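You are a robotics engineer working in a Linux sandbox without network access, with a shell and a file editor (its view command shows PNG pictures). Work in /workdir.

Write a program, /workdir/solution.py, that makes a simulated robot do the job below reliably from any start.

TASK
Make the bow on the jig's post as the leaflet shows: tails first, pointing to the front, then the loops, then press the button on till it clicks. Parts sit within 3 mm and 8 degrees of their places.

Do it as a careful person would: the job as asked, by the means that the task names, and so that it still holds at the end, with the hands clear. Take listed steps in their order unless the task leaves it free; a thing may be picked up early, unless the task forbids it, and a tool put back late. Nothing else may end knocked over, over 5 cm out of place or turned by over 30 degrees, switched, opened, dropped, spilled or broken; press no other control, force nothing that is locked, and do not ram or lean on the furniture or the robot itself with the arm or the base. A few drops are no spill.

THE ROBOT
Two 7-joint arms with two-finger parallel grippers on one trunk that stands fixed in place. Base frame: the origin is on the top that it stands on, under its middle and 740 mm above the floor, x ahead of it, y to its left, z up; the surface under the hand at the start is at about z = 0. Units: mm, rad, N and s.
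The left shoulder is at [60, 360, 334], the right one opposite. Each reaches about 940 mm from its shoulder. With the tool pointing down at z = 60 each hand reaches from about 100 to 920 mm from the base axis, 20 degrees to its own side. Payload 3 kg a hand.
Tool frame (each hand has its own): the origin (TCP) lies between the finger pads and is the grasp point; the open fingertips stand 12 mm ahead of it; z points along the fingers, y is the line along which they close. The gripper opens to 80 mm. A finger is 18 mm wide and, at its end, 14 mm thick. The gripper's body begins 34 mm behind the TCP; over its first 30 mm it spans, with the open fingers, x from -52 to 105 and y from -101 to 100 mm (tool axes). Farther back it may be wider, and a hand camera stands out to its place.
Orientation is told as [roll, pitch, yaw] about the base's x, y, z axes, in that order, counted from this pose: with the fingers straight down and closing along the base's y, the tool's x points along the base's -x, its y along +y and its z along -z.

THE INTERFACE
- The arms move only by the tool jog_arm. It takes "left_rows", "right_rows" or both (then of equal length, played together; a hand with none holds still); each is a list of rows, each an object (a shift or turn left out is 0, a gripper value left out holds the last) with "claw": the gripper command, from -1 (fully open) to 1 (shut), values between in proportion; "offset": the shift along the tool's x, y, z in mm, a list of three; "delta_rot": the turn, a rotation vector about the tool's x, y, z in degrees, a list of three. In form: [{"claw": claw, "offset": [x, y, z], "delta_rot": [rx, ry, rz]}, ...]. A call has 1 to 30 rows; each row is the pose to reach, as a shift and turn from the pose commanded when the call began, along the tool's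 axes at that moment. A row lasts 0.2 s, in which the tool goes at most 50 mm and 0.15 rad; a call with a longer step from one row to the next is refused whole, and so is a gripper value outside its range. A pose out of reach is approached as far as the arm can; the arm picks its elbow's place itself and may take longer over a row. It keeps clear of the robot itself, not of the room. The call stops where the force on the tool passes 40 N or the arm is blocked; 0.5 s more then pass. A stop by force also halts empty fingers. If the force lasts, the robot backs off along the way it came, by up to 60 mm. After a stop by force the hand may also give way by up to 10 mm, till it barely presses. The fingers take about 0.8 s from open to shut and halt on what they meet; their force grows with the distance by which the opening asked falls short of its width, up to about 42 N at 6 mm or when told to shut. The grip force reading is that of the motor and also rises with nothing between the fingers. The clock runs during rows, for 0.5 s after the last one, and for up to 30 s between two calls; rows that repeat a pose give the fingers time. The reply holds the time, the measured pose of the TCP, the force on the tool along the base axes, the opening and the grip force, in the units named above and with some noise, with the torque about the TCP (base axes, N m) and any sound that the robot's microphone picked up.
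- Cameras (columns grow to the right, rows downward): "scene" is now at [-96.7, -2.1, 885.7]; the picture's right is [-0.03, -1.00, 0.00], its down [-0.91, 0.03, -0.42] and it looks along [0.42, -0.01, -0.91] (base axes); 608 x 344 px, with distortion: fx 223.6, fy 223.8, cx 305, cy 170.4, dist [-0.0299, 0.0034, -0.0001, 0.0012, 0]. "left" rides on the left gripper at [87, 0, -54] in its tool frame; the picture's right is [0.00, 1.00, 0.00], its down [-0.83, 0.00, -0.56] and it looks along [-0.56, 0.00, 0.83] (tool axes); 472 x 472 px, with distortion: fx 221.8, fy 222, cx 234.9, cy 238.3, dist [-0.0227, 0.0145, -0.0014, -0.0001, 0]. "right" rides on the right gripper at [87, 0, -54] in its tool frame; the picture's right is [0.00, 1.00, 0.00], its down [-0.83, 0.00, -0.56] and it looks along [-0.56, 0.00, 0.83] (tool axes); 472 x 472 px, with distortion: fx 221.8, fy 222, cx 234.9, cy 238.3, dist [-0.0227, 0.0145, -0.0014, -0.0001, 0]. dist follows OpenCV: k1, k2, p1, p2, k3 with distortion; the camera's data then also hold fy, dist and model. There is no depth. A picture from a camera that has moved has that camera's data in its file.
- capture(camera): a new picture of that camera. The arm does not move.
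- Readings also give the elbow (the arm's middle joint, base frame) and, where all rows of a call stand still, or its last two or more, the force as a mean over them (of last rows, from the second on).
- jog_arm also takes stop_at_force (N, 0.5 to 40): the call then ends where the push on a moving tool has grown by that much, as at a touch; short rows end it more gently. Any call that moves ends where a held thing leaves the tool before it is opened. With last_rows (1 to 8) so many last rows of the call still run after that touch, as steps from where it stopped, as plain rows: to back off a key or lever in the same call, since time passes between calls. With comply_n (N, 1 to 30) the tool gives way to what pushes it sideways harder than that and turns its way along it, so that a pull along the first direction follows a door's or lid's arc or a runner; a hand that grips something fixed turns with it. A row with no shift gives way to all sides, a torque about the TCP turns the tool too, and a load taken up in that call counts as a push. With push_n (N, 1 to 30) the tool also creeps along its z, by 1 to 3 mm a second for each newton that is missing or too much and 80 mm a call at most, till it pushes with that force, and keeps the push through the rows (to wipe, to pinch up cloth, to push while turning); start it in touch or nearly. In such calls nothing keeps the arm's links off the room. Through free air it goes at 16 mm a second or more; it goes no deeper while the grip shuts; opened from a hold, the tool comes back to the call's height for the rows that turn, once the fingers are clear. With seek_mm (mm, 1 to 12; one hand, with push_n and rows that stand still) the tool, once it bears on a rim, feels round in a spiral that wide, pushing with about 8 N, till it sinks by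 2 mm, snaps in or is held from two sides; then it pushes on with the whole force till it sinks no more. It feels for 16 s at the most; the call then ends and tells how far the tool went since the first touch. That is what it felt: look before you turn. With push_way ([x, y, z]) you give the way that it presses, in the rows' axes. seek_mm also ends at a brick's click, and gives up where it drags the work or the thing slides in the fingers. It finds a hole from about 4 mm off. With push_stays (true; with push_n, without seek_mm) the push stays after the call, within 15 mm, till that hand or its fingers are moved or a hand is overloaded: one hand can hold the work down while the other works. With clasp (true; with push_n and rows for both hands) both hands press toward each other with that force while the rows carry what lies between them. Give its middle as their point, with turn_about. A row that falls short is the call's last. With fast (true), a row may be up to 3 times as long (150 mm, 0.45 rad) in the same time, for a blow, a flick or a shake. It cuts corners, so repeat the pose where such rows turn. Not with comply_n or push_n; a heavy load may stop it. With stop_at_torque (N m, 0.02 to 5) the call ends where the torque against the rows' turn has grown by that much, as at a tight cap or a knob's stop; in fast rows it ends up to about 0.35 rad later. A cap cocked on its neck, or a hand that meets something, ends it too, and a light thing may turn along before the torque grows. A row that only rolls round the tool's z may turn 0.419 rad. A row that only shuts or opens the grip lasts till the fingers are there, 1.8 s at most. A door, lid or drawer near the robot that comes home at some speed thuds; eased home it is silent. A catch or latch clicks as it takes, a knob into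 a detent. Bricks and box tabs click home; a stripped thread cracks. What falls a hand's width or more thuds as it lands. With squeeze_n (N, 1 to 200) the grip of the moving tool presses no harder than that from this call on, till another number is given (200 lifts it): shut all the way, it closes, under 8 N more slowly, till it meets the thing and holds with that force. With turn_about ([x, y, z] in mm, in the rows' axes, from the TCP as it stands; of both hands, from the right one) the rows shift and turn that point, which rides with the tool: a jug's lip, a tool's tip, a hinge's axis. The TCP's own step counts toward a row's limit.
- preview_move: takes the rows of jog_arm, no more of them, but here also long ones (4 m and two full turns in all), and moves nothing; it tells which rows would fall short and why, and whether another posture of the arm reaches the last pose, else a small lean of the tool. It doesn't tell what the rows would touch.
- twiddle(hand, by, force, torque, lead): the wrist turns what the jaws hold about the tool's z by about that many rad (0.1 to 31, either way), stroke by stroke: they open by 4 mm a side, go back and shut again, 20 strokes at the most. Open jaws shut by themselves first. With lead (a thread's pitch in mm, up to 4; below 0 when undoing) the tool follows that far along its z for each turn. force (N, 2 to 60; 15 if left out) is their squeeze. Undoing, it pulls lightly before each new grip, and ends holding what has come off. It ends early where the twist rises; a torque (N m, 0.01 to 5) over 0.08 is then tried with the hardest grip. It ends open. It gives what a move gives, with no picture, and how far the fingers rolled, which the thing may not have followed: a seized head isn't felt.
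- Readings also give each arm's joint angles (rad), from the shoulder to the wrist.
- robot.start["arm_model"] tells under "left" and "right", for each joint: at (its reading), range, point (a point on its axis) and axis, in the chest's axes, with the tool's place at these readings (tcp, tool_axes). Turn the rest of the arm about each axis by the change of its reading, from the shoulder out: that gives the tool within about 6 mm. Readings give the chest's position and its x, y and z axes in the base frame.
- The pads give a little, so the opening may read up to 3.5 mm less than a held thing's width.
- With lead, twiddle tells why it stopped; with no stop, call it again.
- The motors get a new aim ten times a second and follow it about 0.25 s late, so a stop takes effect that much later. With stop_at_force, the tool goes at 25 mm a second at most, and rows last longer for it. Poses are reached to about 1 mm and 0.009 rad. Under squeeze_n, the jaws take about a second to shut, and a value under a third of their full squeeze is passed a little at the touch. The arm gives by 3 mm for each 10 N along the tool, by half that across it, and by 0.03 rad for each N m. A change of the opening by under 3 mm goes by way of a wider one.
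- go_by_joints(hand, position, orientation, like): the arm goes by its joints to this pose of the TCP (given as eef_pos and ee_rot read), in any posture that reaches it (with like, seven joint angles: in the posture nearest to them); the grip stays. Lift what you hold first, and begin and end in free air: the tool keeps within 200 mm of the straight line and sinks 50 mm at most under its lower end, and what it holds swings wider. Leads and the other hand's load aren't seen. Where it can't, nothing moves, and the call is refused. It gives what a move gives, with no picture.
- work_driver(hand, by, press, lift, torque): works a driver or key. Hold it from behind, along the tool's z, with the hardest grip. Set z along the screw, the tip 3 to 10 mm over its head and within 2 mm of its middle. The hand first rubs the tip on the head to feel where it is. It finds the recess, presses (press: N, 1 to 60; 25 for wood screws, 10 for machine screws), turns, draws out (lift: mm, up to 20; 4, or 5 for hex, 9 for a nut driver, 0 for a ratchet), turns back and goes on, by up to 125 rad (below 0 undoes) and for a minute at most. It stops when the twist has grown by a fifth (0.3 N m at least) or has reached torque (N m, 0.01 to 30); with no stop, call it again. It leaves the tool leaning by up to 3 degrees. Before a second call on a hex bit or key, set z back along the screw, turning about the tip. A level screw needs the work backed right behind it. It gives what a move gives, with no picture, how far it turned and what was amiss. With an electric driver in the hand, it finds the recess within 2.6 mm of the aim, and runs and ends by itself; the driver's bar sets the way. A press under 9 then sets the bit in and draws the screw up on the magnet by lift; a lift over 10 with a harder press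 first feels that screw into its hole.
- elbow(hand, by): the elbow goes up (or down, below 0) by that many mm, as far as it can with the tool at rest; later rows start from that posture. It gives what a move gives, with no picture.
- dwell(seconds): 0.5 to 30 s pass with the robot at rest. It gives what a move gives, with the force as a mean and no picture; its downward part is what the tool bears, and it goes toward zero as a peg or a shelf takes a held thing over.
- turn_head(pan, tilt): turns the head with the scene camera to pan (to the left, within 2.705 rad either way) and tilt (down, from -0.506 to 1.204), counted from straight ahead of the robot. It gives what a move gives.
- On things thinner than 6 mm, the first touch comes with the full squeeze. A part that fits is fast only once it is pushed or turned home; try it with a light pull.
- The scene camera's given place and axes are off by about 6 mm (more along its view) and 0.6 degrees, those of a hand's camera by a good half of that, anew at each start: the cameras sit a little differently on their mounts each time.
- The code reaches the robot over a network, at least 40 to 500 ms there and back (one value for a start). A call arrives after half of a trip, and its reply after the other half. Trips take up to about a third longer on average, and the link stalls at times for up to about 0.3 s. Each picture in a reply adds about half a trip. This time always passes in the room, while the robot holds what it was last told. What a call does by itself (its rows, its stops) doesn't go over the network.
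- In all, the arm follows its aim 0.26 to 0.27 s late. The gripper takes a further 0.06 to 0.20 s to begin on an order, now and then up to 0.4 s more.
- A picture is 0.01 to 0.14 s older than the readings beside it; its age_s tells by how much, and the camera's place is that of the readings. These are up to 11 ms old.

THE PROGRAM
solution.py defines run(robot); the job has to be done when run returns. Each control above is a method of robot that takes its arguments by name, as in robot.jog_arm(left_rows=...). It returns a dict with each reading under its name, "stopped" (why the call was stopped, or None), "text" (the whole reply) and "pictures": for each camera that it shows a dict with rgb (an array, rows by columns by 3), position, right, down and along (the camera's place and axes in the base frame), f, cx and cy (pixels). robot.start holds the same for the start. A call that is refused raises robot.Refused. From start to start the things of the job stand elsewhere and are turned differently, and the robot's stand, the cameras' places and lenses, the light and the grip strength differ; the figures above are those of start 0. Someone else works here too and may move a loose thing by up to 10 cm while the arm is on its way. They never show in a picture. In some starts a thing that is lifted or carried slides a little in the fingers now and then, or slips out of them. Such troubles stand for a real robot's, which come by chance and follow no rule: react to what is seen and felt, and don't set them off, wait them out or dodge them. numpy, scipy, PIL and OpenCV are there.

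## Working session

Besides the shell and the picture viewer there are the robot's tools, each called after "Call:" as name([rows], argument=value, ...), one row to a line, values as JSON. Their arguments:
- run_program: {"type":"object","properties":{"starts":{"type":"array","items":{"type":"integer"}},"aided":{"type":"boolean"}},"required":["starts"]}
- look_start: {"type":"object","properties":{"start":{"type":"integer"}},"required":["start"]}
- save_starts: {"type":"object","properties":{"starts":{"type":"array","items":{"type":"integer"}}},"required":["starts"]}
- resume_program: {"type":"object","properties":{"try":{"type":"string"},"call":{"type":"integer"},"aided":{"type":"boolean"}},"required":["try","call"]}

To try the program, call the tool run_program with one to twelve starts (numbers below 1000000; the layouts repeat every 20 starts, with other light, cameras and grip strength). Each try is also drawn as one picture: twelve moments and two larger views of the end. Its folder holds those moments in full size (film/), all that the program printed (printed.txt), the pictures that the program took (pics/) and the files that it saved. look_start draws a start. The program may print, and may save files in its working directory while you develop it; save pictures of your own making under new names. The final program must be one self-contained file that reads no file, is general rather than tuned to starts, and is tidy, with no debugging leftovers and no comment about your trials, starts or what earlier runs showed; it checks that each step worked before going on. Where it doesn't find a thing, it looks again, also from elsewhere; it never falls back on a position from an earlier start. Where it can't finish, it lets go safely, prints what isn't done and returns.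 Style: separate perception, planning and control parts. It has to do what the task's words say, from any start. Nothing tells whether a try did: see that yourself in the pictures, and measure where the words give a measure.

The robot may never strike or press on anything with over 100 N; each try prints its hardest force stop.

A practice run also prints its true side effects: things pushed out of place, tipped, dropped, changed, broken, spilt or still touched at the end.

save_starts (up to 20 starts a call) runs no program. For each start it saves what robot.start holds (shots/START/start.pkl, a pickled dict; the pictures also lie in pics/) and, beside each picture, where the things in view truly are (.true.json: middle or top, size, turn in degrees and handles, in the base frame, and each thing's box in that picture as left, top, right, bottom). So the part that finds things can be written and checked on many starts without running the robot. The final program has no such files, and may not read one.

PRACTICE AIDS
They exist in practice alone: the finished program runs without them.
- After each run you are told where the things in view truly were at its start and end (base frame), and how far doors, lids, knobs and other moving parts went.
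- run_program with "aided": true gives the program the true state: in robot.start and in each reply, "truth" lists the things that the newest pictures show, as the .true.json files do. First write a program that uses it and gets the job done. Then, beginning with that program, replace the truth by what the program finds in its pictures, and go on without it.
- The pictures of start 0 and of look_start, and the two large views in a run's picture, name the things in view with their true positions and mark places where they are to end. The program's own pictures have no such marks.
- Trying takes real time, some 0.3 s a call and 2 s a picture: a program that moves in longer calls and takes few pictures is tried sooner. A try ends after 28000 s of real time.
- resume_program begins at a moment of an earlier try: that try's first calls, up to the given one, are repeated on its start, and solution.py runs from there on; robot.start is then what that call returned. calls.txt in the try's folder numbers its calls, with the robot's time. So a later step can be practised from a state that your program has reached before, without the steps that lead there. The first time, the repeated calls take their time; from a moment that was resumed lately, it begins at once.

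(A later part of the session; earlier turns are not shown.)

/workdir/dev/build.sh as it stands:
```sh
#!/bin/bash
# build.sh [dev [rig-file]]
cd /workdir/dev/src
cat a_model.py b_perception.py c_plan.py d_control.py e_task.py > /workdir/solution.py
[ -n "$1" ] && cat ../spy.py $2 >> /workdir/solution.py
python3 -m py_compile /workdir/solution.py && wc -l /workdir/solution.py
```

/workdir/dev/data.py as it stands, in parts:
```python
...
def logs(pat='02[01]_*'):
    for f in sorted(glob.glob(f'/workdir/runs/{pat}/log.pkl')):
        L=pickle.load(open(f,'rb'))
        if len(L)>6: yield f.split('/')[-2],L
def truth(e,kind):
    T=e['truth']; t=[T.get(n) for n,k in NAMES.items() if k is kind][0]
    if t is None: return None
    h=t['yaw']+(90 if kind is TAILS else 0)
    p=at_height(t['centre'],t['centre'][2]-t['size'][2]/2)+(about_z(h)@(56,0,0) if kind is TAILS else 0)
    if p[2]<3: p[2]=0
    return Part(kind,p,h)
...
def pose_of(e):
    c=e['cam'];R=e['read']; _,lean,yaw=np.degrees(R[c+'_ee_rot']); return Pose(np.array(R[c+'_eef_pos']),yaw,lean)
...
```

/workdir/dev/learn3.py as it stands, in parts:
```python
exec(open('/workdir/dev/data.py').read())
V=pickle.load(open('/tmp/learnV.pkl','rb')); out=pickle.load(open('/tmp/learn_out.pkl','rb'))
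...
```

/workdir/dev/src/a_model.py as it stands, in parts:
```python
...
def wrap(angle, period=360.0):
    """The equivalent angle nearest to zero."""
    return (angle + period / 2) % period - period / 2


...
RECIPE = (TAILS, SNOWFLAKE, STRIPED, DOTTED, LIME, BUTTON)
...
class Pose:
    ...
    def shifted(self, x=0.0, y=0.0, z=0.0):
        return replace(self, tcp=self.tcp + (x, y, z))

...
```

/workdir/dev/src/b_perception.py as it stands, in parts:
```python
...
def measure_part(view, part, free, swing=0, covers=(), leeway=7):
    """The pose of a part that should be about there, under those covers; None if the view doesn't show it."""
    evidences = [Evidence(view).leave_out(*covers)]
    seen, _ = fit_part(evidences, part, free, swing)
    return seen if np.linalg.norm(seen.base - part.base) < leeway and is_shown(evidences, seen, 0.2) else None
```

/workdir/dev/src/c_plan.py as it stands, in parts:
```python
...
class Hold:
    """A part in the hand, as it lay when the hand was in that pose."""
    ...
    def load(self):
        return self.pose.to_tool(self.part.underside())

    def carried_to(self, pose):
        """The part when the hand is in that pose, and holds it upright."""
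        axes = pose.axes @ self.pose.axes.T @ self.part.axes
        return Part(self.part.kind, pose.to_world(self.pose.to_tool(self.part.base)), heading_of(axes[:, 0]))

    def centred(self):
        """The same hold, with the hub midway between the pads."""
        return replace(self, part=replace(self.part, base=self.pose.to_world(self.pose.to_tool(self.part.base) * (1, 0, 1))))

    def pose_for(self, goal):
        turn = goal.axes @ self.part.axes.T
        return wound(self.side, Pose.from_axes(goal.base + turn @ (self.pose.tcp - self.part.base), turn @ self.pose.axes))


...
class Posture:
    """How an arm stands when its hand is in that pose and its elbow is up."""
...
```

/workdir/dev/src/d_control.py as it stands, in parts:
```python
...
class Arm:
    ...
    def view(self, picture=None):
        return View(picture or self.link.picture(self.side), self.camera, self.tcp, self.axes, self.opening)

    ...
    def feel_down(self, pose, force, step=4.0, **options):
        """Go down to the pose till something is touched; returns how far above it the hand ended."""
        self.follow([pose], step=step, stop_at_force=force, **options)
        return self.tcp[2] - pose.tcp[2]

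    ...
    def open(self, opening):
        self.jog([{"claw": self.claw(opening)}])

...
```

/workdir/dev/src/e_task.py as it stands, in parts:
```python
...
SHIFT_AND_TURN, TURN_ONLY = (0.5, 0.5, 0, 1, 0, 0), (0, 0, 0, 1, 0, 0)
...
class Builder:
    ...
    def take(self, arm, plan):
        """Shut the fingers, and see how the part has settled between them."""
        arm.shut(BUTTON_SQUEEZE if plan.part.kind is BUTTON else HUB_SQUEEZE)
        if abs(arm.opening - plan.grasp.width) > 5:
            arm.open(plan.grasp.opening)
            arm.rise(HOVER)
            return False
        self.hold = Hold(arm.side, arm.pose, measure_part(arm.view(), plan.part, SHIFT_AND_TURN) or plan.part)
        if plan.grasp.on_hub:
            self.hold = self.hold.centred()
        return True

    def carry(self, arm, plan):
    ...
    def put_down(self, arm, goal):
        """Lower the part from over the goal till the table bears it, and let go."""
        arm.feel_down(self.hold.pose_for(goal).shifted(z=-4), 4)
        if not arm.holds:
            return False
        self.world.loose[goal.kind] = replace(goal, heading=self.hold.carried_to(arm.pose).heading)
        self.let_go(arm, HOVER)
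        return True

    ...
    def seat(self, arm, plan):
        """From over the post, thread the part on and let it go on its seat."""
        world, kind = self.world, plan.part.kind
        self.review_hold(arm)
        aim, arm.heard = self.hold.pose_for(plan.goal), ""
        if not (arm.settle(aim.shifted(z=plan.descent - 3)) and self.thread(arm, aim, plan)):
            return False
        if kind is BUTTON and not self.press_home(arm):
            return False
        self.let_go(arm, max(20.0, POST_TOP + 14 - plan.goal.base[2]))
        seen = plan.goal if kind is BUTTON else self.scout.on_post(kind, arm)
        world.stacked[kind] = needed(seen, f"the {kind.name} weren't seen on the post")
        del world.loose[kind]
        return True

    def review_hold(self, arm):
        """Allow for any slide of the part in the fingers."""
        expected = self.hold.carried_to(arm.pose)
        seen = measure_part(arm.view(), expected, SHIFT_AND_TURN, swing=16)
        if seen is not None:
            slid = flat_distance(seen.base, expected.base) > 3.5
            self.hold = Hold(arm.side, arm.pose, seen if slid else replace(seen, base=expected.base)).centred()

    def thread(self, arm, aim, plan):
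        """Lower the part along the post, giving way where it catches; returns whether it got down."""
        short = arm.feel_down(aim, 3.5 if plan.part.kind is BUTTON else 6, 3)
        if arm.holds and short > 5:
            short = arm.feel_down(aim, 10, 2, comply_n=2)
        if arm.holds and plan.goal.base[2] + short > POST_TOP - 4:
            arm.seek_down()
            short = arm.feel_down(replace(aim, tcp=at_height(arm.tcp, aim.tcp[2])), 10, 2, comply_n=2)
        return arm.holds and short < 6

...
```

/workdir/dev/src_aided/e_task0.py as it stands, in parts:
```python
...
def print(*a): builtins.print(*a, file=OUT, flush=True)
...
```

```bash
cd /workdir/dev; cat > st1.py <<'EOF'
exec(open('/workdir/dev/data.py').read())
rows={k:[] for k in RECIPE}
for name,L in logs(sys.argv[1]):
    for i,e in enumerate(L):
        if e['tag'].endswith('review_hold') and i+1<len(L) and 'on_post' in L[i+1]['tag']:
            f=L[i+1]; k=[k for k in RECIPE if f['tag'].endswith(k.name[:4])][0]
            t=lambda e,k: wrap(truth(e,k).heading-k.heading,k.period) if truth(e,k) else np.nan
            low=[t(f,q)-t(e,q) for q in RECIPE[:RECIPE.index(k)]]
            rows[k].append(f"{name[9:]}:L{pose_of(e).lean:.0f} {t(e,k):.0f}>{t(f,k):.0f}"+(" ["+','.join(f'{x:.0f}' for x in low)+"]" if any(abs(x)>1 for x in low) else ''))
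for k,r in rows.items(): print(k.name[:4],' | '.join(r))
EOF
python3 st1.py '02[23]_*'
```

```text
tail 23:L45 0>0 | 35:L40 -1>0 | 36:L35 0>0 | 40:L40 1>1 | 41:L35 0>0 | 42:L40 0>0 | 44:L35 0>0 | 45:L40 0>0 | 46:L40 -5>0 | 48:L40 1>0 | 49:L40 0>0 | 50:L40 -3>1 | 51:L40 0>0 | 52:L40 0>0 | 53:L35 1>0
snow 23:L30 1>0 | 35:L30 -3>0 | 36:L18 1>0 | 40:L30 1>0 | 41:L30 0>0 | 42:L30 0>0 | 44:L30 0>0 | 45:L30 0>0 | 46:L30 0>1 | 48:L30 0>1 | 49:L30 1>1 | 50:L31 0>1 | 51:L30 0>0 | 52:L30 0>0 | 53:L30 -3>-3
stri 23:L30 1>0 | 35:L29 -1>-1 | 36:L25 0>0 | 40:L30 0>1 | 41:L18 5>0 | 42:L19 5>1 | 44:L25 6>1 | 45:L25 0>0 | 46:L25 0>0 | 48:L25 0>0 | 49:L25 1>1 | 50:L25 1>1 | 51:L18 0>0 | 52:L30 1>0 | 53:L18 0>-3 [-3,-4]
dott 23:L30 0>0 | 35:L30 5>2 | 36:L25 0>1 | 40:L30 1>1 | 41:L25 0>-1 | 42:L25 -4>0 | 44:L25 0>0 | 45:L25 0>0 | 46:L25 0>0 | 48:L25 0>0 | 49:L25 1>1 | 50:L25 5>0 [-1,-1,-2] | 51:L25 0>0 | 52:L30 0>0 | 53:L25 0>0
lime 23:L25 0>0 | 35:L30 -7>-1 | 36:L25 0>1 | 40:L25 0>0 | 41:L-12 -1>-1 | 42:L30 -1>0 | 44:L25 -1>0 | 45:L10 -1>0 | 46:L25 0>0 | 48:L30 -1>0 | 49:L25 0>1 | 50:L25 0>0 | 51:L25 0>0 | 52:L25 0>0 | 53:L-12 -1>-3
butt 
```

```bash
cd /workdir/dev; cat > sub.py <<'EOF'
def sub(path, old, new):
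    path='/workdir/dev/src/'+path if '/' not in path else path
    s=open(path).read(); assert s.count(old)==1, (path, s.count(old), old); open(path,'w').write(s.replace(old,new))
def between(path, a, b, new):
    path='/workdir/dev/src/'+path if '/' not in path else path
    s=open(path).read(); assert s.count(a)==1,(s.count(a),a); i=s.index(a); j=s.index(b,i+1) if b else len(s); open(path,'w').write(s[:i]+new+s[j:])
EOF
python3 - <<'EOF'
exec(open('/workdir/dev/sub.py').read())
sub('e_task.py','''        arm.feel_down(self.hold.pose_for(goal).shifted(z=-4), 4)
''','''        arm.feel_down(self.hold.pose_for(goal).shifted(z=-1), 4, 3)
''')
sub('e_task.py','''        self.hold = Hold(arm.side, arm.pose, measure_part(arm.view(), plan.part, SHIFT_AND_TURN) or plan.part)
        if plan.grasp.on_hub:
            self.hold = self.hold.centred()
        return True
''','''        self.hold = Hold(arm.side, arm.pose, plan.part)
        if plan.grasp.on_hub:
            seen = measure_part(arm.view(), self.hold.centred().part, SHIFT_AND_TURN, leeway=3)
            self.hold = Hold(arm.side, arm.pose, seen or plan.part).centred()
        return True
''')
between('e_task.py','    def review_hold','    def thread','''    def review_hold(self, arm):
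        """Allow for any turn of the part in the fingers."""
        expected = self.hold.carried_to(arm.pose)
        seen = measure_part(arm.view(), expected, SHIFT_AND_TURN, swing=16)
        if seen is not None:
            self.hold = Hold(arm.side, arm.pose, replace(expected, heading=seen.heading))

''')
sub('e_task.py','''        self.review_hold(arm)
''','''        if kind.bands:
            self.review_hold(arm)
''')
EOF
./build.sh
```

```text
1746 /workdir/solution.py
```

Call:
run_program(starts=[63,67,54,57,58,59])

```text
start 63: the program ran to its end; ended at 150 s after 107 calls; force stops 0; side effects: none; picture: runs/024_start63/film.png
truly, at the start (base frame, mm): banded ribbon tails middle [354.0, 328.0, 6.0], turned -88.0 degrees; snowflake ribbon loops middle [200.0, 334.0, 15.0], turned -109.0 degrees; red striped ribbon loops middle [147.0, -199.0, 15.0], turned -67.0 degrees; dotted ribbon loops middle [280.0, -248.0, 15.0], turned -104.0 degrees; small lime ribbon loops middle [402.0, -194.0, 20.0], turned -81.0 degrees; red bow button middle [373.0, -309.0, 17.0], turned 132.0 degrees; bow leaflet middle [583.0, 96.0, 133.0], turned -89.0 degrees; green bow back middle [310.0, 20.0, 51.0], turned -90.0 degrees
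truly, at the end (base frame, mm): banded ribbon tails middle [243.0, 33.0, 25.0], turned -77.0 degrees; snowflake ribbon loops middle [200.0, 334.0, 15.0], turned -109.0 degrees; red striped ribbon loops middle [147.0, -199.0, 15.0], turned -67.0 degrees; dotted ribbon loops middle [280.0, -248.0, 15.0], turned -104.0 degrees; small lime ribbon loops middle [402.0, -194.0, 20.0], turned -81.0 degrees; red bow button middle [373.0, -309.0, 17.0], turned 132.0 degrees; bow leaflet middle [583.0, 96.0, 133.0], turned -89.0 degrees
Stopped: the tails weren't found.
Not done: the tails: not on the post; the snowflake loops: not on the post; the striped loops: not on the post; the dotted loops: not on the post; the lime loops: not on the post; the button: not on the post.

start 67: the program ran to its end; ended at 378 s after 227 calls; force stops 0; side effects: none; picture: runs/024_start67/film.png
truly, at the start (base frame, mm): banded ribbon tails middle [435.0, 380.0, 6.0], turned -90.0 degrees; snowflake ribbon loops middle [243.0, 405.0, 15.0], turned -87.0 degrees; red striped ribbon loops middle [135.0, -134.0, 15.0], turned 92.0 degrees; dotted ribbon loops middle [266.0, -193.0, 15.0], turned -102.0 degrees; small lime ribbon loops middle [516.0, -157.0, 20.0], turned -23.0 degrees; red bow button middle [456.0, -240.0, 17.0], turned -83.0 degrees; bow leaflet middle [616.0, 150.0, 133.0], turned -90.0 degrees; green bow back middle [360.0, 120.0, 51.0], turned -90.0 degrees
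truly, at the end (base frame, mm): banded ribbon tails middle [305.0, 120.0, 25.0], turned -90.0 degrees; snowflake ribbon loops middle [360.0, 120.0, 46.0], turned 119.0 degrees; red striped ribbon loops middle [360.0, 120.0, 58.0], turned 60.0 degrees; dotted ribbon loops middle [360.0, 120.0, 70.0], turned -180.0 degrees; small lime ribbon loops middle [360.0, 120.0, 87.0], turned 90.0 degrees; red bow button middle [360.0, 120.0, 96.0], turned -81.0 degrees
The bow is made.

start 54: the program ran to its end; ended at 255 s after 156 calls; force stops 0; side effects: none; picture: runs/024_start54/film.png
truly, at the start (base frame, mm): banded ribbon tails middle [551.0, 268.0, 6.0], turned 136.0 degrees; snowflake ribbon loops middle [348.0, 205.0, 15.0], turned -107.0 degrees; red striped ribbon loops middle [267.0, -375.0, 15.0], turned -99.0 degrees; dotted ribbon loops middle [372.0, -384.0, 15.0], turned -94.0 degrees; small lime ribbon loops middle [472.0, -317.0, 20.0], turned -137.0 degrees; red bow button middle [513.0, -426.0, 17.0], turned 85.0 degrees; bow leaflet middle [648.0, -78.0, 133.0], turned -93.0 degrees; green bow back middle [360.0, -80.0, 51.0], turned -90.0 degrees
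truly, at the end (base frame, mm): banded ribbon tails middle [305.0, -79.0, 25.0], turned -91.0 degrees; snowflake ribbon loops middle [361.0, -80.0, 46.0], turned -61.0 degrees; red striped ribbon loops middle [361.0, -80.0, 58.0], turned -120.0 degrees; dotted ribbon loops middle [360.0, -80.0, 70.0], turned 0.0 degrees; small lime ribbon loops middle [360.0, -80.0, 87.0], turned -90.0 degrees; red bow button middle [360.0, -80.0, 96.0], turned 100.0 degrees
The bow is made.

start 57: the program ran to its end; ended at 343 s after 193 calls; force stops 0; side effects: none; picture: runs/024_start57/film.png
truly, at the start (base frame, mm): banded ribbon tails middle [425.0, 305.0, 6.0], turned -86.0 degrees; snowflake ribbon loops middle [196.0, 218.0, 15.0], turned -103.0 degrees; red striped ribbon loops middle [193.0, -186.0, 15.0], turned -81.0 degrees; dotted ribbon loops middle [319.0, -273.0, 15.0], turned -98.0 degrees; small lime ribbon loops middle [448.0, -236.0, 20.0], turned -88.0 degrees; red bow button middle [410.0, -396.0, 17.0], turned 83.0 degrees; bow leaflet middle [637.0, 17.0, 133.0], turned -86.0 degrees; green bow back middle [360.0, 20.0, 51.0], turned -90.0 degrees
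truly, at the end (base frame, mm): banded ribbon tails middle [304.0, 20.0, 25.0], turned -90.0 degrees; snowflake ribbon loops middle [359.0, 19.0, 46.0], turned -60.0 degrees; red striped ribbon loops middle [360.0, 20.0, 58.0], turned -120.0 degrees; dotted ribbon loops middle [359.0, 20.0, 70.0], turned 180.0 degrees; small lime ribbon loops middle [359.0, 20.0, 87.0], turned -90.0 degrees; red bow button middle [360.0, 20.0, 96.0], turned 114.0 degrees
The bow is made.

start 58: the program ran to its end; ended at 287 s after 179 calls; force stops 0; side effects: none; picture: runs/024_start58/film.png
truly, at the start (base frame, mm): banded ribbon tails middle [457.0, 572.0, 6.0], turned -96.0 degrees; snowflake ribbon loops middle [183.0, 553.0, 15.0], turned -120.0 degrees; red striped ribbon loops middle [194.0, 65.0, 15.0], turned -97.0 degrees; dotted ribbon loops middle [311.0, 51.0, 15.0], turned -104.0 degrees; small lime ribbon loops middle [448.0, 85.0, 20.0], turned -95.0 degrees; red bow button middle [574.0, -39.0, 17.0], turned -122.0 degrees; bow leaflet middle [633.0, 245.0, 133.0], turned -86.0 degrees; green bow back middle [360.0, 320.0, 51.0], turned -90.0 degrees
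truly, at the end (base frame, mm): banded ribbon tails middle [304.0, 321.0, 25.0], turned -90.0 degrees; snowflake ribbon loops middle [360.0, 321.0, 46.0], turned 119.0 degrees; red striped ribbon loops middle [359.0, 321.0, 58.0], turned 59.0 degrees; dotted ribbon loops middle [359.0, 320.0, 70.0], turned -1.0 degrees; small lime ribbon loops middle [359.0, 320.0, 87.0], turned -91.0 degrees; red bow button middle [360.0, 320.0, 96.0], turned -122.0 degrees
The bow is made.

start 59: the program ran to its end; ended at 251 s after 136 calls; force stops 0; side effects: none; picture: runs/024_start59/film.png
truly, at the start (base frame, mm): banded ribbon tails middle [549.0, 411.0, 6.0], turned -139.0 degrees; snowflake ribbon loops middle [263.0, 423.0, 15.0], turned -127.0 degrees; red striped ribbon loops middle [163.0, -133.0, 15.0], turned -91.0 degrees; dotted ribbon loops middle [300.0, -212.0, 15.0], turned -124.0 degrees; small lime ribbon loops middle [458.0, -162.0, 20.0], turned -98.0 degrees; red bow button middle [416.0, -272.0, 17.0], turned -79.0 degrees; bow leaflet middle [621.0, -6.0, 133.0], turned -97.0 degrees; green bow back middle [360.0, 120.0, 51.0], turned -90.0 degrees
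truly, at the end (base frame, mm): banded ribbon tails middle [304.0, 121.0, 25.0], turned -90.0 degrees; snowflake ribbon loops middle [359.0, 120.0, 46.0], turned 120.0 degrees; red striped ribbon loops middle [360.0, 120.0, 58.0], turned -119.0 degrees; dotted ribbon loops middle [360.0, 120.0, 70.0], turned -180.0 degrees; small lime ribbon loops middle [458.0, -162.0, 20.0], turned -98.0 degrees; red bow button middle [416.0, -272.0, 17.0], turned -79.0 degrees; bow leaflet middle [621.0, -6.0, 133.0], turned -97.0 degrees
Stopped: no hand can take the lime loops.
Not done: the lime loops: not on the post; the button: not on the post.
```

View /workdir/runs/024_start63/film.png

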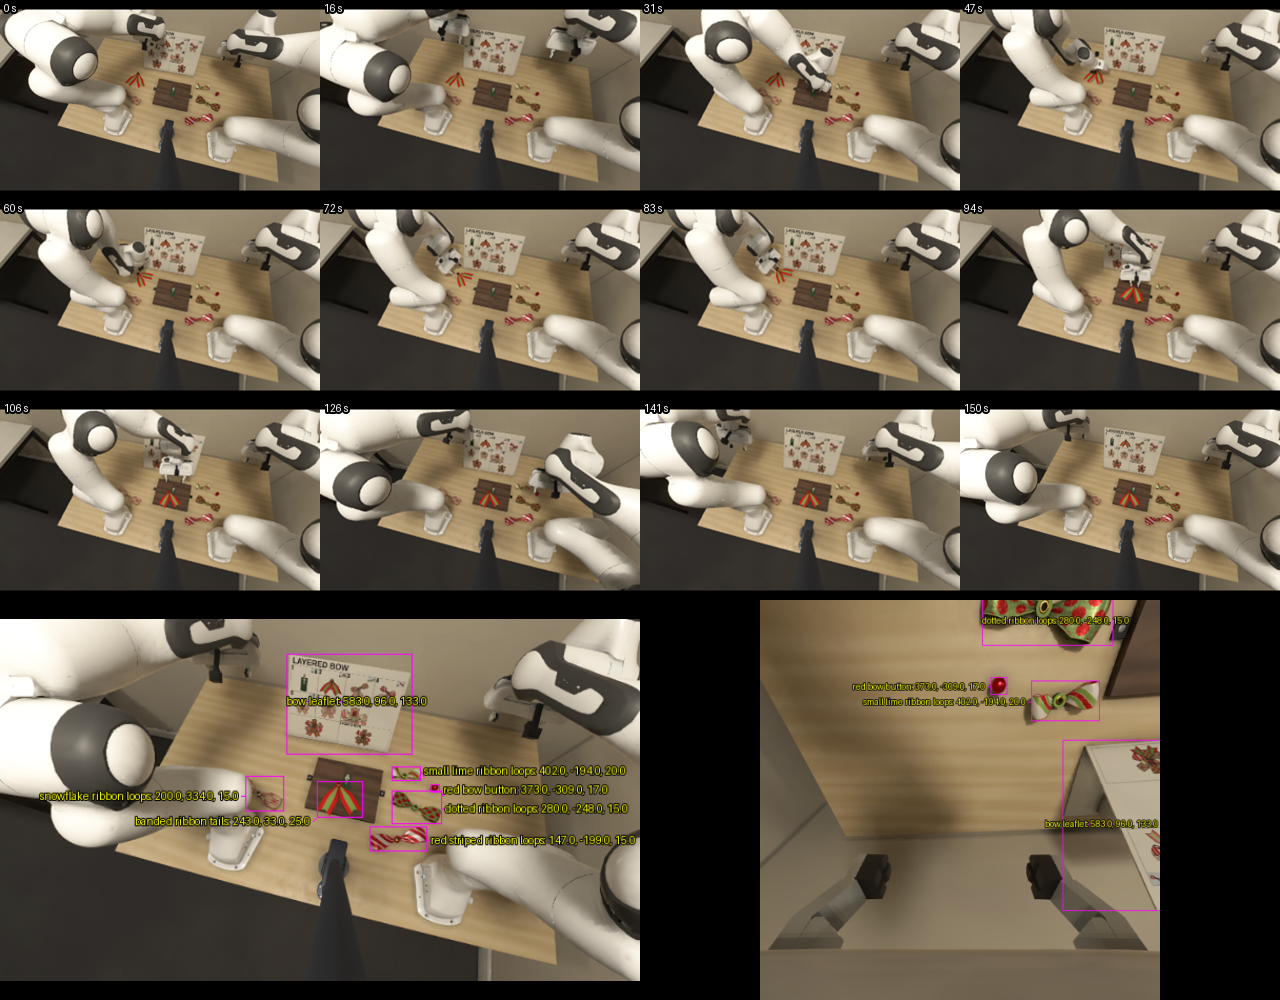

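```bash
cd /workdir; sed -n 36,66p runs/024_start63/calls.txt | cut -c1-200 | tr '\n' ';'; echo; ls runs/024_start63/pics | grep png | tr '\n' ' '; echo; tail -14 runs/024_start59/calls.txt | tr '\n' ';'; ls runs/024_start59/pics | grep png | tail -5
```

```text
36 66.3 s jog_arm;37 69.2 s jog_arm;38 69.4 s capture;39 70.5 s preview_move;40 71.6 s jog_arm;41 71.8 s capture;42 72.4 s preview_move;43 73.9 s jog_arm;44 75.5 s jog_arm;45 76.7 s jog_arm;46 77.8 s jog_arm;47 79.9 s jog_arm;48 81.4 s jog_arm;49 81.5 s capture;50 83.3 s jog_arm;51 83.5 s preview_move;52 86.4 s jog_arm;53 86.6 s capture;54 87.9 s jog_arm;55 89.0 s jog_arm;56 91.6 s jog_arm;57 92.9 s jog_arm;58 94.2 s jog_arm;59 94.4 s preview_move;60 95.7 s jog_arm;61 100.4 s jog_arm;62 101.8 s jog_arm;63 104.1 s jog_arm;64 105.7 s jog_arm;65 106.4 s preview_move;66 107.7 s jog_arm;
000_left.png 000_right.png 000_scene.png 008_left.png 009_right.png 016_left.png 019_left.png 024_left.png 033_left.png 048_left.png 052_left.png 061_left.png 066_left.png 084_left.png 087_left.png 091_left.png 097_left.png 102_right.png 108_left.png 114_right.png 120_left.png 125_right.png 
123 204.5 s jog_arm;124 206.3 s jog_arm;125 208.8 s jog_arm;126 210.6 s jog_arm;127 210.9 s capture;128 219.7 s preview_move;129 224.4 s jog_arm;130 224.8 s preview_move;131 229.7 s jog_arm;132 230.0 s capture;133 243.1 s preview_move;134 247.9 s jog_arm;135 248.3 s preview_move;136 250.8 s jog_arm;133_right.png
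142_right.png
147_right.png
154_right.png
160_left.png
```

```bash
cd /workdir/dev; ./build.sh dev
```

```text
1839 /workdir/solution.py
```

Call:
run_program(starts=[63,59], aided=true)

```text
start 63: the program ran to its end; ended at 312 s after 221 calls; force stops 0; side effects: none; picture: runs/025_start63/film.png
truly, at the start (base frame, mm): banded ribbon tails middle [354.0, 328.0, 6.0], turned -88.0 degrees; snowflake ribbon loops middle [200.0, 334.0, 15.0], turned -109.0 degrees; red striped ribbon loops middle [147.0, -199.0, 15.0], turned -67.0 degrees; dotted ribbon loops middle [280.0, -248.0, 15.0], turned -104.0 degrees; small lime ribbon loops middle [402.0, -194.0, 20.0], turned -81.0 degrees; red bow button middle [373.0, -309.0, 17.0], turned 132.0 degrees; bow leaflet middle [583.0, 96.0, 133.0], turned -89.0 degrees; green bow back middle [310.0, 20.0, 51.0], turned -90.0 degrees
truly, at the end (base frame, mm): banded ribbon tails middle [254.0, 20.0, 25.0], turned -90.0 degrees; snowflake ribbon loops middle [309.0, 21.0, 46.0], turned 121.0 degrees; red striped ribbon loops middle [309.0, 20.0, 58.0], turned -120.0 degrees; dotted ribbon loops middle [280.0, -248.0, 15.0], turned -104.0 degrees; small lime ribbon loops middle [402.0, -194.0, 20.0], turned -81.0 degrees; red bow button middle [373.0, -309.0, 17.0], turned 132.0 degrees; bow leaflet middle [583.0, 96.0, 133.0], turned -89.0 degrees
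Stopped: the striped loops weren't found.
Not done: the striped loops: not on the post; the dotted loops: not on the post; the lime loops: not on the post; the button: not on the post.
true turns [0, 1, 0, 76, 9] calls 221 !go !thread put_back

start 59: the program ran to its end; ended at 274 s after 153 calls; force stops 0; side effects: none; picture: runs/025_start59/film.png
truly, at the start (base frame, mm): banded ribbon tails middle [549.0, 411.0, 6.0], turned -139.0 degrees; snowflake ribbon loops middle [263.0, 423.0, 15.0], turned -127.0 degrees; red striped ribbon loops middle [163.0, -133.0, 15.0], turned -91.0 degrees; dotted ribbon loops middle [300.0, -212.0, 15.0], turned -124.0 degrees; small lime ribbon loops middle [458.0, -162.0, 20.0], turned -98.0 degrees; red bow button middle [416.0, -272.0, 17.0], turned -79.0 degrees; bow leaflet middle [621.0, -6.0, 133.0], turned -97.0 degrees; green bow back middle [360.0, 120.0, 51.0], turned -90.0 degrees
truly, at the end (base frame, mm): banded ribbon tails middle [304.0, 120.0, 25.0], turned -89.0 degrees; snowflake ribbon loops middle [359.0, 120.0, 46.0], turned 120.0 degrees; red striped ribbon loops middle [359.0, 120.0, 58.0], turned -120.0 degrees; dotted ribbon loops middle [359.0, 119.0, 70.0], turned -180.0 degrees; small lime ribbon loops middle [458.0, -162.0, 20.0], turned -98.0 degrees; red bow button middle [416.0, -272.0, 17.0], turned -79.0 degrees; bow leaflet middle [621.0, -6.0, 133.0], turned -97.0 degrees
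Stopped: no hand can take the lime loops.
Not done: the lime loops: not on the post; the button: not on the post.
true turns [1, 0, 0, 0, -8] calls 153 slip !go find_again recover
```

```bash
cd /workdir; grep -n "add(stri" runs/025_start63/trace.txt; sed -n '/add(stri/,$p' runs/025_start63/trace.txt | cut -c1-200 | head -70; grep -A12 "> seat.*tail" runs/025_start63/trace.txt | cut -c1-160 | head -14
```

```text
144: > add(stri) call 129
 > add(stri) call 129
   > approach(stri[ 145.9 -197.8    0. ] h112) call 129
     elbow left [-0.255, -0.525, 0.082, 2.569, 0.049, 1.094, -0.051]
     > recheck(right stri[ 145.9 -197.8    0. ] h112) call 134
       pic 21 right call 135
       = find_parts([stri]) -> {stri[ 146.8 -198.7    0. ] h113 ERR[-0.2  0.3  0.  -0.3] tilt0, dott[ 280.5 -248.3    0. ] h76 ERR[ 0.5 -0.3  0.   0.1] tilt0} 
     < recheck -> stri[ 146.8 -198.7    0. ] h113 ERR[-0.2  0.3  0.  -0.3] tilt0 
     preview:  9: the arm would meet the robot's body; short by 7.0 mm and 0.017 rad; another posture of the arm reaches the last pose
     preview:  7: the arm would meet the robot's body; short by 21.0 mm and 0.052 rad; another posture of the arm reaches the last pos
     preview:  11: the arm would meet the robot's body; short by 13.0 mm and 0.0 rad; another posture of the arm reaches the last pose
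   < approach -> Plan(right 0/30 w22 post stri[310.2  19.9  43. ] h60 c22) 
   > lower_to(right Pose[ 147. -198.   17.  113.   30.    0.]) call 139
     = feel_down(right Pose[ 147. -198.   17.  113.   30.    0.] 4) -> -0.1 
   < lower_to -> True 
   > take(right Plan(right 0/30 w22 post stri[310.2  19.9  43. ] h60 c22)) call 144
     pic 22 right call 146
     = measure_part(stri[ 146.9 -198.7   -0. ] h113) -> stri[ 147.2 -198.6   -0. ] h113 ERR[ 0.2  0.4 -0.   0.1] tilt1 
   < take -> True 
   > carry(right Plan(right 0/30 w22 post stri[310.2  19.9  43. ] h60 c22)) call 146
     preview:  6: the arm would meet the robot's body; short by 4.0 mm and 0.017 rad; another posture of the arm reaches the last pose
     preview:  4: the arm would meet the robot's body; short by 18.0 mm and 0.035 rad; another posture of the arm reaches the last pos
     preview:  8: the arm would meet the robot's body; short by 12.0 mm and 0.0 rad; another posture of the arm reaches the last pose)
     elbow right [-1.679, -0.41, 2.651, 2.142, 0.171, 1.168, -0.194]
   < carry -> True 
   > seat(right Plan(right 0/30 w22 post stri[310.2  19.9  43. ] h60 c22)) call 155
     > review_hold(right) call 155
       pic 23 right call 156
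       = measure_part(stri[308.5  20.1  99.1] h60) -> stri[308.6  20.1  99.1] h60 ERR[0.6 0.1 0.1 0.2] tilt1 
     > thread(right Pose[311.  21.  60.  60.  30.   0.] Plan(right 0/30 w22 post stri[310.2  19.9  43. ] h60 c22)) call 159
       = feel_down(right Pose[311.  21.  60.  60.  30.   0.] 6 3) -> 34.1 
       = feel_down(right Pose[311.  21.  60.  60.  30.   0.] 10 2) -> 33.5 
     < thread -> False 
   < seat -> False 
   > put_back(right) call 161
     > put_down(right stri[308.5  20.1  99.1] h60) call 164
       = feel_down(right Pose[309.  21. 115.  60.  30.   0.] 4 3) -> 0.1 
     < put_down -> True 
   > approach(stri[308.5  20.1  99.1] h60) call 168
     elbow right [-2.787, 0.555, 2.756, 2.557, -0.218, 1.115, 0.178]
     elbow right [-2.78, 0.571, 2.766, 2.571, -0.227, 1.119, 0.192]
     > recheck(left stri[308.5  20.1  99.1] h60) call 176
       pic 24 left call 177
       = find_parts([stri]) -> {} 
     > find_again(stri [308.5  20.1  99.1]) call 177
       > search([stri]) call 177
         pic 25 left call 180
         = find_parts([stri]) -> {dott[ 279.4 -246.4    0. ] h76 ERR[-0.6  1.6  0.  -0.1] tilt0, lime[ 403.2 -192.4    0. ] h100 ERR[1.2 1.6 0.  0.8] tilt0, butt[ 373.2 -306.9    0. ] h0 ERR[ 0.2  2.1
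         pic 26 left call 183
         = find_parts([stri]) -> {dott[ 279.3 -246.8    0. ] h76 ERR[-0.7  1.2  0.  -0.1] tilt0, butt[ 370.6 -305.     0. ] h0 ERR[-2.4  4.   0.  -0. ] tilt0} 
         elbow right [-2.424, 0.59, 2.691, 2.564, -0.269, 1.133, 0.241]
         pic 27 left call 189
         = find_parts([stri]) -> {} 
         pic 28 right call 194
         = find_parts([stri]) -> {dott[ 278.2 -248.5    0. ] h76 ERR[-1.8 -0.5  0.  -0.1] tilt0, lime[ 400.9 -196.1    0. ] h100 ERR[-1.1 -2.1  0.   1.1] tilt0, butt[ 370.5 -310.2    0. ] h0 ERR[-2.5 
         elbow right [-2.522, 0.555, 2.77, 2.552, -0.216, 1.127, 0.185]
         pic 29 left call 200
         = find_parts([stri]) -> {} 
         pic 30 right call 205
         = find_parts([stri]) -> {dott[ 279.1 -247.9    0. ] h76 ERR[-0.9  0.1  0.  -0.1] tilt0, lime[ 401.8 -194.9    0. ] h100 ERR[-0.2 -0.9  0.   0.9] tilt0, butt[ 372.5 -310.9    0. ] h0 ERR[-0.5 
         elbow right [-2.491, 0.567, 2.742, 2.566, -0.237, 1.124, 0.201]
         pic 31 left call 211
         = find_parts([stri]) -> {} 
         pic 32 right call 216
         = find_parts([stri]) -> {dott[ 279.3 -248.7    0. ] h76 ERR[-0.7 -0.7  0.   0.1] tilt0, lime[ 401.1 -197.4    0. ] h100 ERR[-0.9 -3.4  0.   0.9] tilt0, butt[ 372.7 -312.7    0. ] h0 ERR[-0.3 
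 > withdraw() call 216
   elbow right [-2.697, 0.578, 2.679, 2.567, -0.272, 1.124, 0.227]
 true turns [0, 1, 0, 76, 9] calls 221 !go !thread put_back
   > seat(left Plan(left 10/40 w22 post tail[310.2  19.9  19. ] h0 c11)) call 49
     > review_hold(left) call 49
       pic 11 left call 50
       = measure_part(tail[308.3  18.2  98.7] h-0) -> tail[308.3  18.   98.7] h-0 ERR[-1.7 -0.   0.7 -0.1] tilt0 
     > thread(left Pose[313.  21.  37.  10.  40.  -1.] Plan(left 10/40 w22 post tail[310.2  19.9  19. ] h0 c11)) call 52
       = feel_down(left Pose[313.  21.  37.  10.  40.  -1.] 6 3) -> -0.0 
     < thread -> True 
     > on_post(tail left) call 57
       pic 12 left call 58
       = measure_part(tail[310.2  19.9  19. ] h0 180.0) -> tail[310.2  19.9  19. ] h-0 ERR[ 0.2 -0.1  0.  -0.3] tilt1 
     < on_post -> tail[310.2  19.9  19. ] h-0 ERR[ 0.2 -0.1  0.  -0.3] tilt1 
   < seat -> True 
   > align(tail) call 58
```

```bash
cd /workdir/dev; cat > jn.py <<'EOF'
exec(open('/workdir/dev/data.py').read())
for name,L in logs(sys.argv[1]):
    for i,e in enumerate(L):
        if e['tag']=='start': continue
        c=e['cam']; q=np.array(e['read'][c+'_joint angles'])
        if abs(q[2])>float(sys.argv[2]) or abs(q[0])>1.9:
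            p=pose_of(e); print(name[4:],i,e['tag'][-22:],c,np.round([*p.tcp,p.yaw,p.lean]),q,'elbow',np.round(e['read'][c+'_elbow']), 'stretch %.0f'%Posture(c,p).stretch)
EOF
python3 jn.py '02[235]_*' 1.2 | cut -c1-200 | head -50; python3 - <<'EOF'
import pickle
s=pickle.load(open('/workdir/shots/0/start.pkl','rb'))
m=s['arm_model']['right']; print(type(m), m.keys() if isinstance(m,dict) else len(m))
for j in (m['joints'] if 'joints' in m else m): print(j)
EOF
grep -E "find_leaflet|fit_post|find_parts.*lime" ../runs/025_start59/trace.txt | sed -E 's/ERR[^]]*\] tilt.//g' | cut -c1-300
```

```text
start23 19 oach:stri recheck:stri right [ 145. -199.   72.  113.   30.] [ 0.22 -0.97  1.79  3.03  1.09  1.02 -1.26] elbow [-222. -338.  499.] stretch 194
start23 20 oach:stri recheck:stri right [ 146. -197.   71.  103.   30.] [ 0.12 -0.97  1.77  2.99  1.07  1.08 -1.16] elbow [-218. -311.  499.] stretch 203
start23 21 add:stri take right [ 147. -198.   16.  103.   30.] [-0.1  -1.    2.09  2.91  1.28  0.96 -1.24] elbow [-219. -260.  473.] stretch 229
start23 22 :stri seat review_hold right [311.  20. 116.  50.  30.] [-1.02 -0.93  1.9   2.09  0.8   1.47 -0.5 ] elbow [-12. -88. 501.] stretch 483
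start23 23 stri seat on_post:stri right [310.  21. 137.  50.  30.] [-1.03 -0.81  1.92  2.1   0.7   1.44 -0.43] elbow [   0. -106.  532.] stretch 483
start23 24 oach:dott recheck:dott right [ 279. -248.   71.   77.   25.] [-0.74 -0.64  1.75  2.93  0.76  0.7  -1.16] elbow [ -33. -164.  579.] stretch 239
start23 25 oach:dott recheck:dott right [ 265. -342.   72.   67.   30.] [-0.87 -0.74  1.77  3.03  0.85  0.73 -1.26] elbow [ -25. -133.  559.] stretch 207
start23 26 add:dott take right [ 264. -342.   17.   67.   30.] [-1.26 -0.73  2.21  2.95  1.03  0.53 -1.33] elbow [  45. -106.  535.] stretch 238
start23 27 :dott seat review_hold right [309.  20. 117. -10.  30.] [-1.06 -0.81  1.85  2.27  1.19  1.45  0.21] elbow [  12. -106.  536.] stretch 429
start23 28 dott seat on_post:dott right [310.  20. 137. -10.  30.] [-1.03 -0.79  1.8   2.27  1.15  1.47  0.24] elbow [   6. -114.  541.] stretch 429
start23 29 oach:lime recheck:lime right [ 401. -193.   72.  100.   25.] [-1.11 -0.78  1.95  2.63  0.7   0.61 -1.55] elbow [  19. -105.  536.] stretch 344
start23 30 add:lime take right [ 403. -194.   17.  100.   25.] [-1.3  -0.85  2.18  2.56  0.81  0.51 -1.59] elbow [ 53. -82. 507.] stretch 363
start23 31 :lime seat review_hold right [309.  20. 116.  90.  25.] [-0.85 -0.85  1.9   2.23  0.63  1.14 -0.99] elbow [ -48. -117.  526.] stretch 450
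start23 32 lime seat on_post:lime right [310.  19. 137.  90.  25.] [-0.82 -0.81  1.85  2.24  0.59  1.17 -0.97] elbow [ -48. -126.  533.] stretch 451
start23 33 oach:butt recheck:butt right [ 375. -310.   81.   60.   15.] [-1.24 -0.67  1.77  2.79  0.92  0.68 -1.4 ] elbow [  68. -135.  572.] stretch 275
start23 34 add:butt take right [ 373. -309.   24.   60.   15.] [-1.52 -0.7   2.12  2.73  1.1   0.55 -1.5 ] elbow [ 121. -117.  550.] stretch 293
start23 35 :butt seat review_hold right [309.  22. 124.  91.  15.] [-0.79 -0.73  1.85  2.34  0.71  0.97 -1.05] elbow [ -46. -140.  555.] stretch 416
start35 18 oach:stri recheck:stri right [ 229. -428.   73.  -70.   30.] [-1.83 -0.75  1.58  3.    1.22  1.26 -0.29] elbow [ 193. -171.  563.] stretch 196
start35 19 add:stri take right [ 228. -429.   16.  -69.   30.] [-2.15 -0.76  1.99  2.92  1.43  1.15 -0.42] elbow [ 255. -201.  538.] stretch 226
start35 20 :stri seat review_hold right [309. -82. 116.  77.  29.] [-0.81 -0.76  1.8   2.45  0.57  1.12 -0.88] elbow [ -41. -137.  550.] stretch 388
start35 21 stri seat on_post:stri right [310. -80. 136.  77.  29.] [-0.76 -0.74  1.74  2.45  0.53  1.16 -0.87] elbow [ -45. -147.  560.] stretch 391
start35 22 oach:dott recheck:dott right [ 313. -357.   74.   82.   30.] [-1.08 -0.66  1.82  3.    0.65  0.48 -1.43] elbow [  31. -139.  572.] stretch 232
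start35 23 add:dott take right [ 316. -358.   17.   82.   30.] [-1.55 -0.67  2.29  2.92  0.74  0.25 -1.44] elbow [ 117. -121.  550.] stretch 266
start35 24 :dott seat review_hold right [307. -81. 116. -10.  30.] [-1.   -0.71  1.72  2.5   1.1   1.36  0.06] elbow [  10. -135.  566.] stretch 360
start35 25 dott seat on_post:dott right [311. -79. 136. -16.  30.] [-0.96 -0.69  1.64  2.51  1.09  1.38  0.15] elbow [   8. -146.  573.] stretch 357
start35 26 oach:lime recheck:lime right [ 387. -339.   73.  -76.   30.] [-1.76 -0.74  1.77  2.69  1.39  1.28  0.16] elbow [ 185. -154.  558.] stretch 301
start35 27 add:lime take right [ 390. -335.   16.  -76.   30.] [-1.94 -0.83  2.01  2.63  1.56  1.25  0.08] elbow [ 222. -146.  517.] stretch 326
start35 28 :lime seat review_hold right [310. -80. 116.  90.  30.] [-0.78 -0.67  1.82  2.5   0.43  0.99 -0.95] elbow [ -37. -156.  567.] stretch 381
start35 29 lime seat on_post:lime right [309. -79. 136.  96.  30.] [-0.67 -0.65  1.72  2.52  0.37  0.98 -1.  ] elbow [ -45. -172.  579.] stretch 375
start35 30 oach:butt recheck:butt right [ 551. -421.   80.   90.   15.] [-2.24 -0.55  2.27  2.41  0.37  0.41 -1.82] elbow [ 238. -234.  579.] stretch 415
start35 31 add:butt take right [ 551. -421.   24.   90.   15.] [-2.4  -0.67  2.46  2.36  0.48  0.31 -1.87] elbow [ 273. -232.  543.] stretch 429
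start35 32 :butt seat review_hold right [310. -83. 128.  90.  15.] [-0.62 -0.54  1.63  2.64  0.57  0.79 -1.08] elbow [ -28. -195.  602.] stretch 331
start40 19 oach:stri recheck:stri right [ 172. -204.   72.  107.   30.] [ 0.03 -0.92  1.79  3.01  1.04  0.95 -1.27] elbow [-204. -286.  510.] stretch 202
start40 20 add:stri take right [ 174. -206.   17.  107.   30.] [-0.24 -0.93  2.12  2.93  1.26  0.81 -1.37] elbow [-196. -224.  488.] stretch 230
start40 21 :stri seat review_hold right [362.  21. 117.  50.  30.] [-1.17 -0.98  1.92  1.97  0.8   1.5  -0.55] elbow [ 22. -72. 485.] stretch 512
start40 22 stri seat on_post:stri right [360.  20. 137.  50.  30.] [-1.16 -0.9   1.92  1.98  0.72  1.49 -0.52] elbow [ 26. -83. 508.] stretch 511
start40 23 oach:dott recheck:dott right [ 304. -307.   71.   84.   30.] [-0.89 -0.75  1.84  2.96  0.8   0.62 -1.42] elbow [ -23. -132.  550.] stretch 238
start40 24 add:dott take right [ 307. -306.   16.   85.   30.] [-1.23 -0.77  2.22  2.87  0.94  0.45 -1.46] elbow [ 38. -97. 530.] stretch 269
start40 25 :dott seat review_hold right [361.  21. 117.  -9.  30.] [-1.24 -0.86  1.91  2.13  1.16  1.49  0.18] elbow [ 52. -90. 521.] stretch 466
start40 26 dott seat on_post:dott right [360.  20. 137. -10.  30.] [-1.21 -0.82  1.86  2.15  1.12  1.5   0.21] elbow [  48. -102.  529.] stretch 464
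start40 27 oach:lime recheck:lime right [ 466. -247.   72.   62.   25.] [-1.46 -0.94  1.94  2.37  0.77  0.97 -1.24] elbow [107. -77. 492.] stretch 410
start40 28 add:lime take right [ 468. -249.   16.   62.   25.] [-1.57 -1.03  2.09  2.32  0.87  0.9  -1.26] elbow [132. -70. 463.] stretch 423
start40 29 :lime seat review_hold right [359.  19. 117.  90.  25.] [-0.99 -0.89  1.93  2.15  0.63  1.14 -1.06] elbow [ -18. -100.  507.] stretch 475
start40 30 lime seat on_post:lime right [360.  19. 136.  90.  25.] [-0.98 -0.84  1.9   2.15  0.57  1.16 -1.03] elbow [ -16. -108.  525.] stretch 476
start40 31 oach:butt recheck:butt right [ 488. -361.   80.   75.   15.] [-1.73 -0.73  1.98  2.52  0.8   0.62 -1.75] elbow [ 173. -139.  549.] stretch 368
start40 32 add:butt take right [ 489. -362.   26.   75.   15.] [-1.91 -0.79  2.19  2.46  0.94  0.52 -1.8 ] elbow [ 209. -138.  521.] stretch 382
start40 33 :butt seat review_hold right [360.  20. 126.  90.  15.] [-0.98 -0.73  1.92  2.25  0.66  0.97 -1.09] elbow [  -8. -124.  554.] stretch 443
start44 16 snow seat on_post:snow left [359. 119. 136. -69.  30.] [-0.47  0.4   1.23  2.41 -0.6   1.2   0.01] elbow [229. 356. 614.] stretch 399
start45 11 oach:snow recheck:snow left [235. 346.  71.  44.  30.] [ 1.79  0.91 -1.52  3.01  1.32  1.4  -0.33] elbow [ 83.  95. 529.] stretch 189
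start45 13 :snow seat review_hold left [359. 122. 117. -78.  30.] [ 2.23  0.94 -1.37  2.44  0.68  1.15 -1.12] elbow [-41. 103. 508.] stretch 390
<class 'dict'> dict_keys(['at', 'range', 'point', 'axis', 'slides', 'tcp', 'tool_axes'])
at
range
point
axis
slides
tcp
tool_axes
   = find_leaflet(Board[359.  121.5   0. ] -0.4) -> Leaflet[523.    7.5   0. ] -6.7 
   = find_parts([tail snow stri dott lime butt]) -> {tail[585.8 370.1   0. ] h311 , stri[ 159.  -131.9    0. ] h89 , snow[263.1 423.2   0. ] h54 , dott[ 297.  -212.3    0. ] h56 , lime[ 454.8 -161.6    0. ] h83 , butt[ 414.1 -272.     0. ] h0 } cpu 5
     = fit_post(Board[359.9 120.6   0. ] 0.2) -> [359.9 119.8   0. ] 
       = find_parts([lime]) -> {lime[ 459.  -162.4    0. ] h83 } 
```

```bash
cd /workdir/dev; python3 jn.py '025_start63' 1.2 | cut -c1-170 | head -5; tail -3 ../runs/025_start63/calls.txt; python3 - <<'EOF'
import pickle,numpy as np
s=pickle.load(open('/workdir/shots/0/start.pkl','rb'))
print(np.round(s['arm_model']['right']['range'],2).tolist())
EOF
cat > /workdir/solution.py <<'EOF'
def run(robot):
    r = robot.start
    print(r['right_joint angles'], r['right_eef_pos'], r['right_ee_rot'])
    try:
        r = robot.go_by_joints(hand='right', position=list(r['right_eef_pos']), orientation=list(r['right_ee_rot']), like=[r['right_ee_rot'][2], -0.55, 0, 2.56, 0, 1.1, 0])
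        print(r['time_s'] - robot.start['time_s'], r['right_joint angles'], r['right_eef_pos'], r['right_ee_rot'], r['right_elbow'], r['stopped'])
        print([l for l in r['text'].splitlines() if not l.startswith(('left_', 'right_'))])
    except robot.Refused as e: print('refused', e)
EOF
```

```text
start63 14 oach:snow recheck:snow left [215. 261.  73. -90.  30.] [-0.22 -1.09  1.84  3.03  1.18  1.09 -1.38] elbow [-208.  219.  458.] stretch 191
start63 15 oach:snow recheck:snow left [212. 260.  72. -90.  30.] [-0.2  -1.11  1.84  3.03  1.2   1.12 -1.38] elbow [-213.  221.  453.] stretch 190
start63 16 oach:snow recheck:snow left [ 187.  190.   71. -110.   35.] [-0.02 -1.14  1.87  2.91  1.07  1.11 -1.37] elbow [-234.  274.  446.] stretch 234
start63 17 oach:snow recheck:snow left [294. 303.  72.  60.  30.] [-1.36 -0.88  1.64  2.91  1.45  1.41 -0.01] elbow [ 88.  99. 529.] stretch 228
start63 18 add:snow take left [293. 302.  16.  61.  30.] [-1.57 -0.92  1.94  2.85  1.63  1.36 -0.11] elbow [138.  90. 502.] stretch 258
219 308.4 s preview_move
220 310.1 s jog_arm
221 311.5 s elbow
[[-2.86, 2.86], [-1.73, 1.73], [-2.86, 2.86], [0.1, 3.04], [-2.86, 2.86], [-0.58, 3.12], [-3.65, 2.08]]
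```

Call:
resume_program(try="runs/025_start63", call=221)

```text
start 63: the program ran to its end; ended at 315 s after 1 calls; force stops 0; side effects: none; picture: runs/026_start63/film.png
truly, at the start (base frame, mm): banded ribbon tails middle [354.0, 328.0, 6.0], turned -88.0 degrees; snowflake ribbon loops middle [200.0, 334.0, 15.0], turned -109.0 degrees; red striped ribbon loops middle [147.0, -199.0, 15.0], turned -67.0 degrees; dotted ribbon loops middle [280.0, -248.0, 15.0], turned -104.0 degrees; small lime ribbon loops middle [402.0, -194.0, 20.0], turned -81.0 degrees; red bow button middle [373.0, -309.0, 17.0], turned 132.0 degrees; bow leaflet middle [583.0, 96.0, 133.0], turned -89.0 degrees; green bow back middle [310.0, 20.0, 51.0], turned -90.0 degrees
truly, at the end (base frame, mm): banded ribbon tails middle [254.0, 21.0, 25.0], turned -91.0 degrees; snowflake ribbon loops middle [309.0, 20.0, 46.0], turned 120.0 degrees; red striped ribbon loops middle [310.0, 19.0, 58.0], turned -120.0 degrees; dotted ribbon loops middle [280.0, -248.0, 15.0], turned -104.0 degrees; small lime ribbon loops middle [402.0, -194.0, 20.0], turned -81.0 degrees; red bow button middle [373.0, -309.0, 17.0], turned 132.0 degrees; bow leaflet middle [583.0, 96.0, 133.0], turned -89.0 degrees
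[-2.735, 0.532, 2.681, 2.635, -0.265, 1.014, 0.202] [437.9, -385.8, 298.4] [0.002, 0.007, -0.056]
5.7999999999999545 [-0.084, -0.478, 0.016, 2.644, 0.01, 0.984, -0.024] [437.6, -385.7, 298.0] [0.002, 0.007, -0.052] [-13.3, -353.3, 653.5] None
['time_s: 315.4', 'chest position: [0.0, 0.0, 333.8]', 'chest axes: [[1.0, 0.0, 0.0], [0.0, 1.0, 0.0], [0.0, 0.0, 1.0]]', 'head pan, tilt: [0.22, 1.192]']
```

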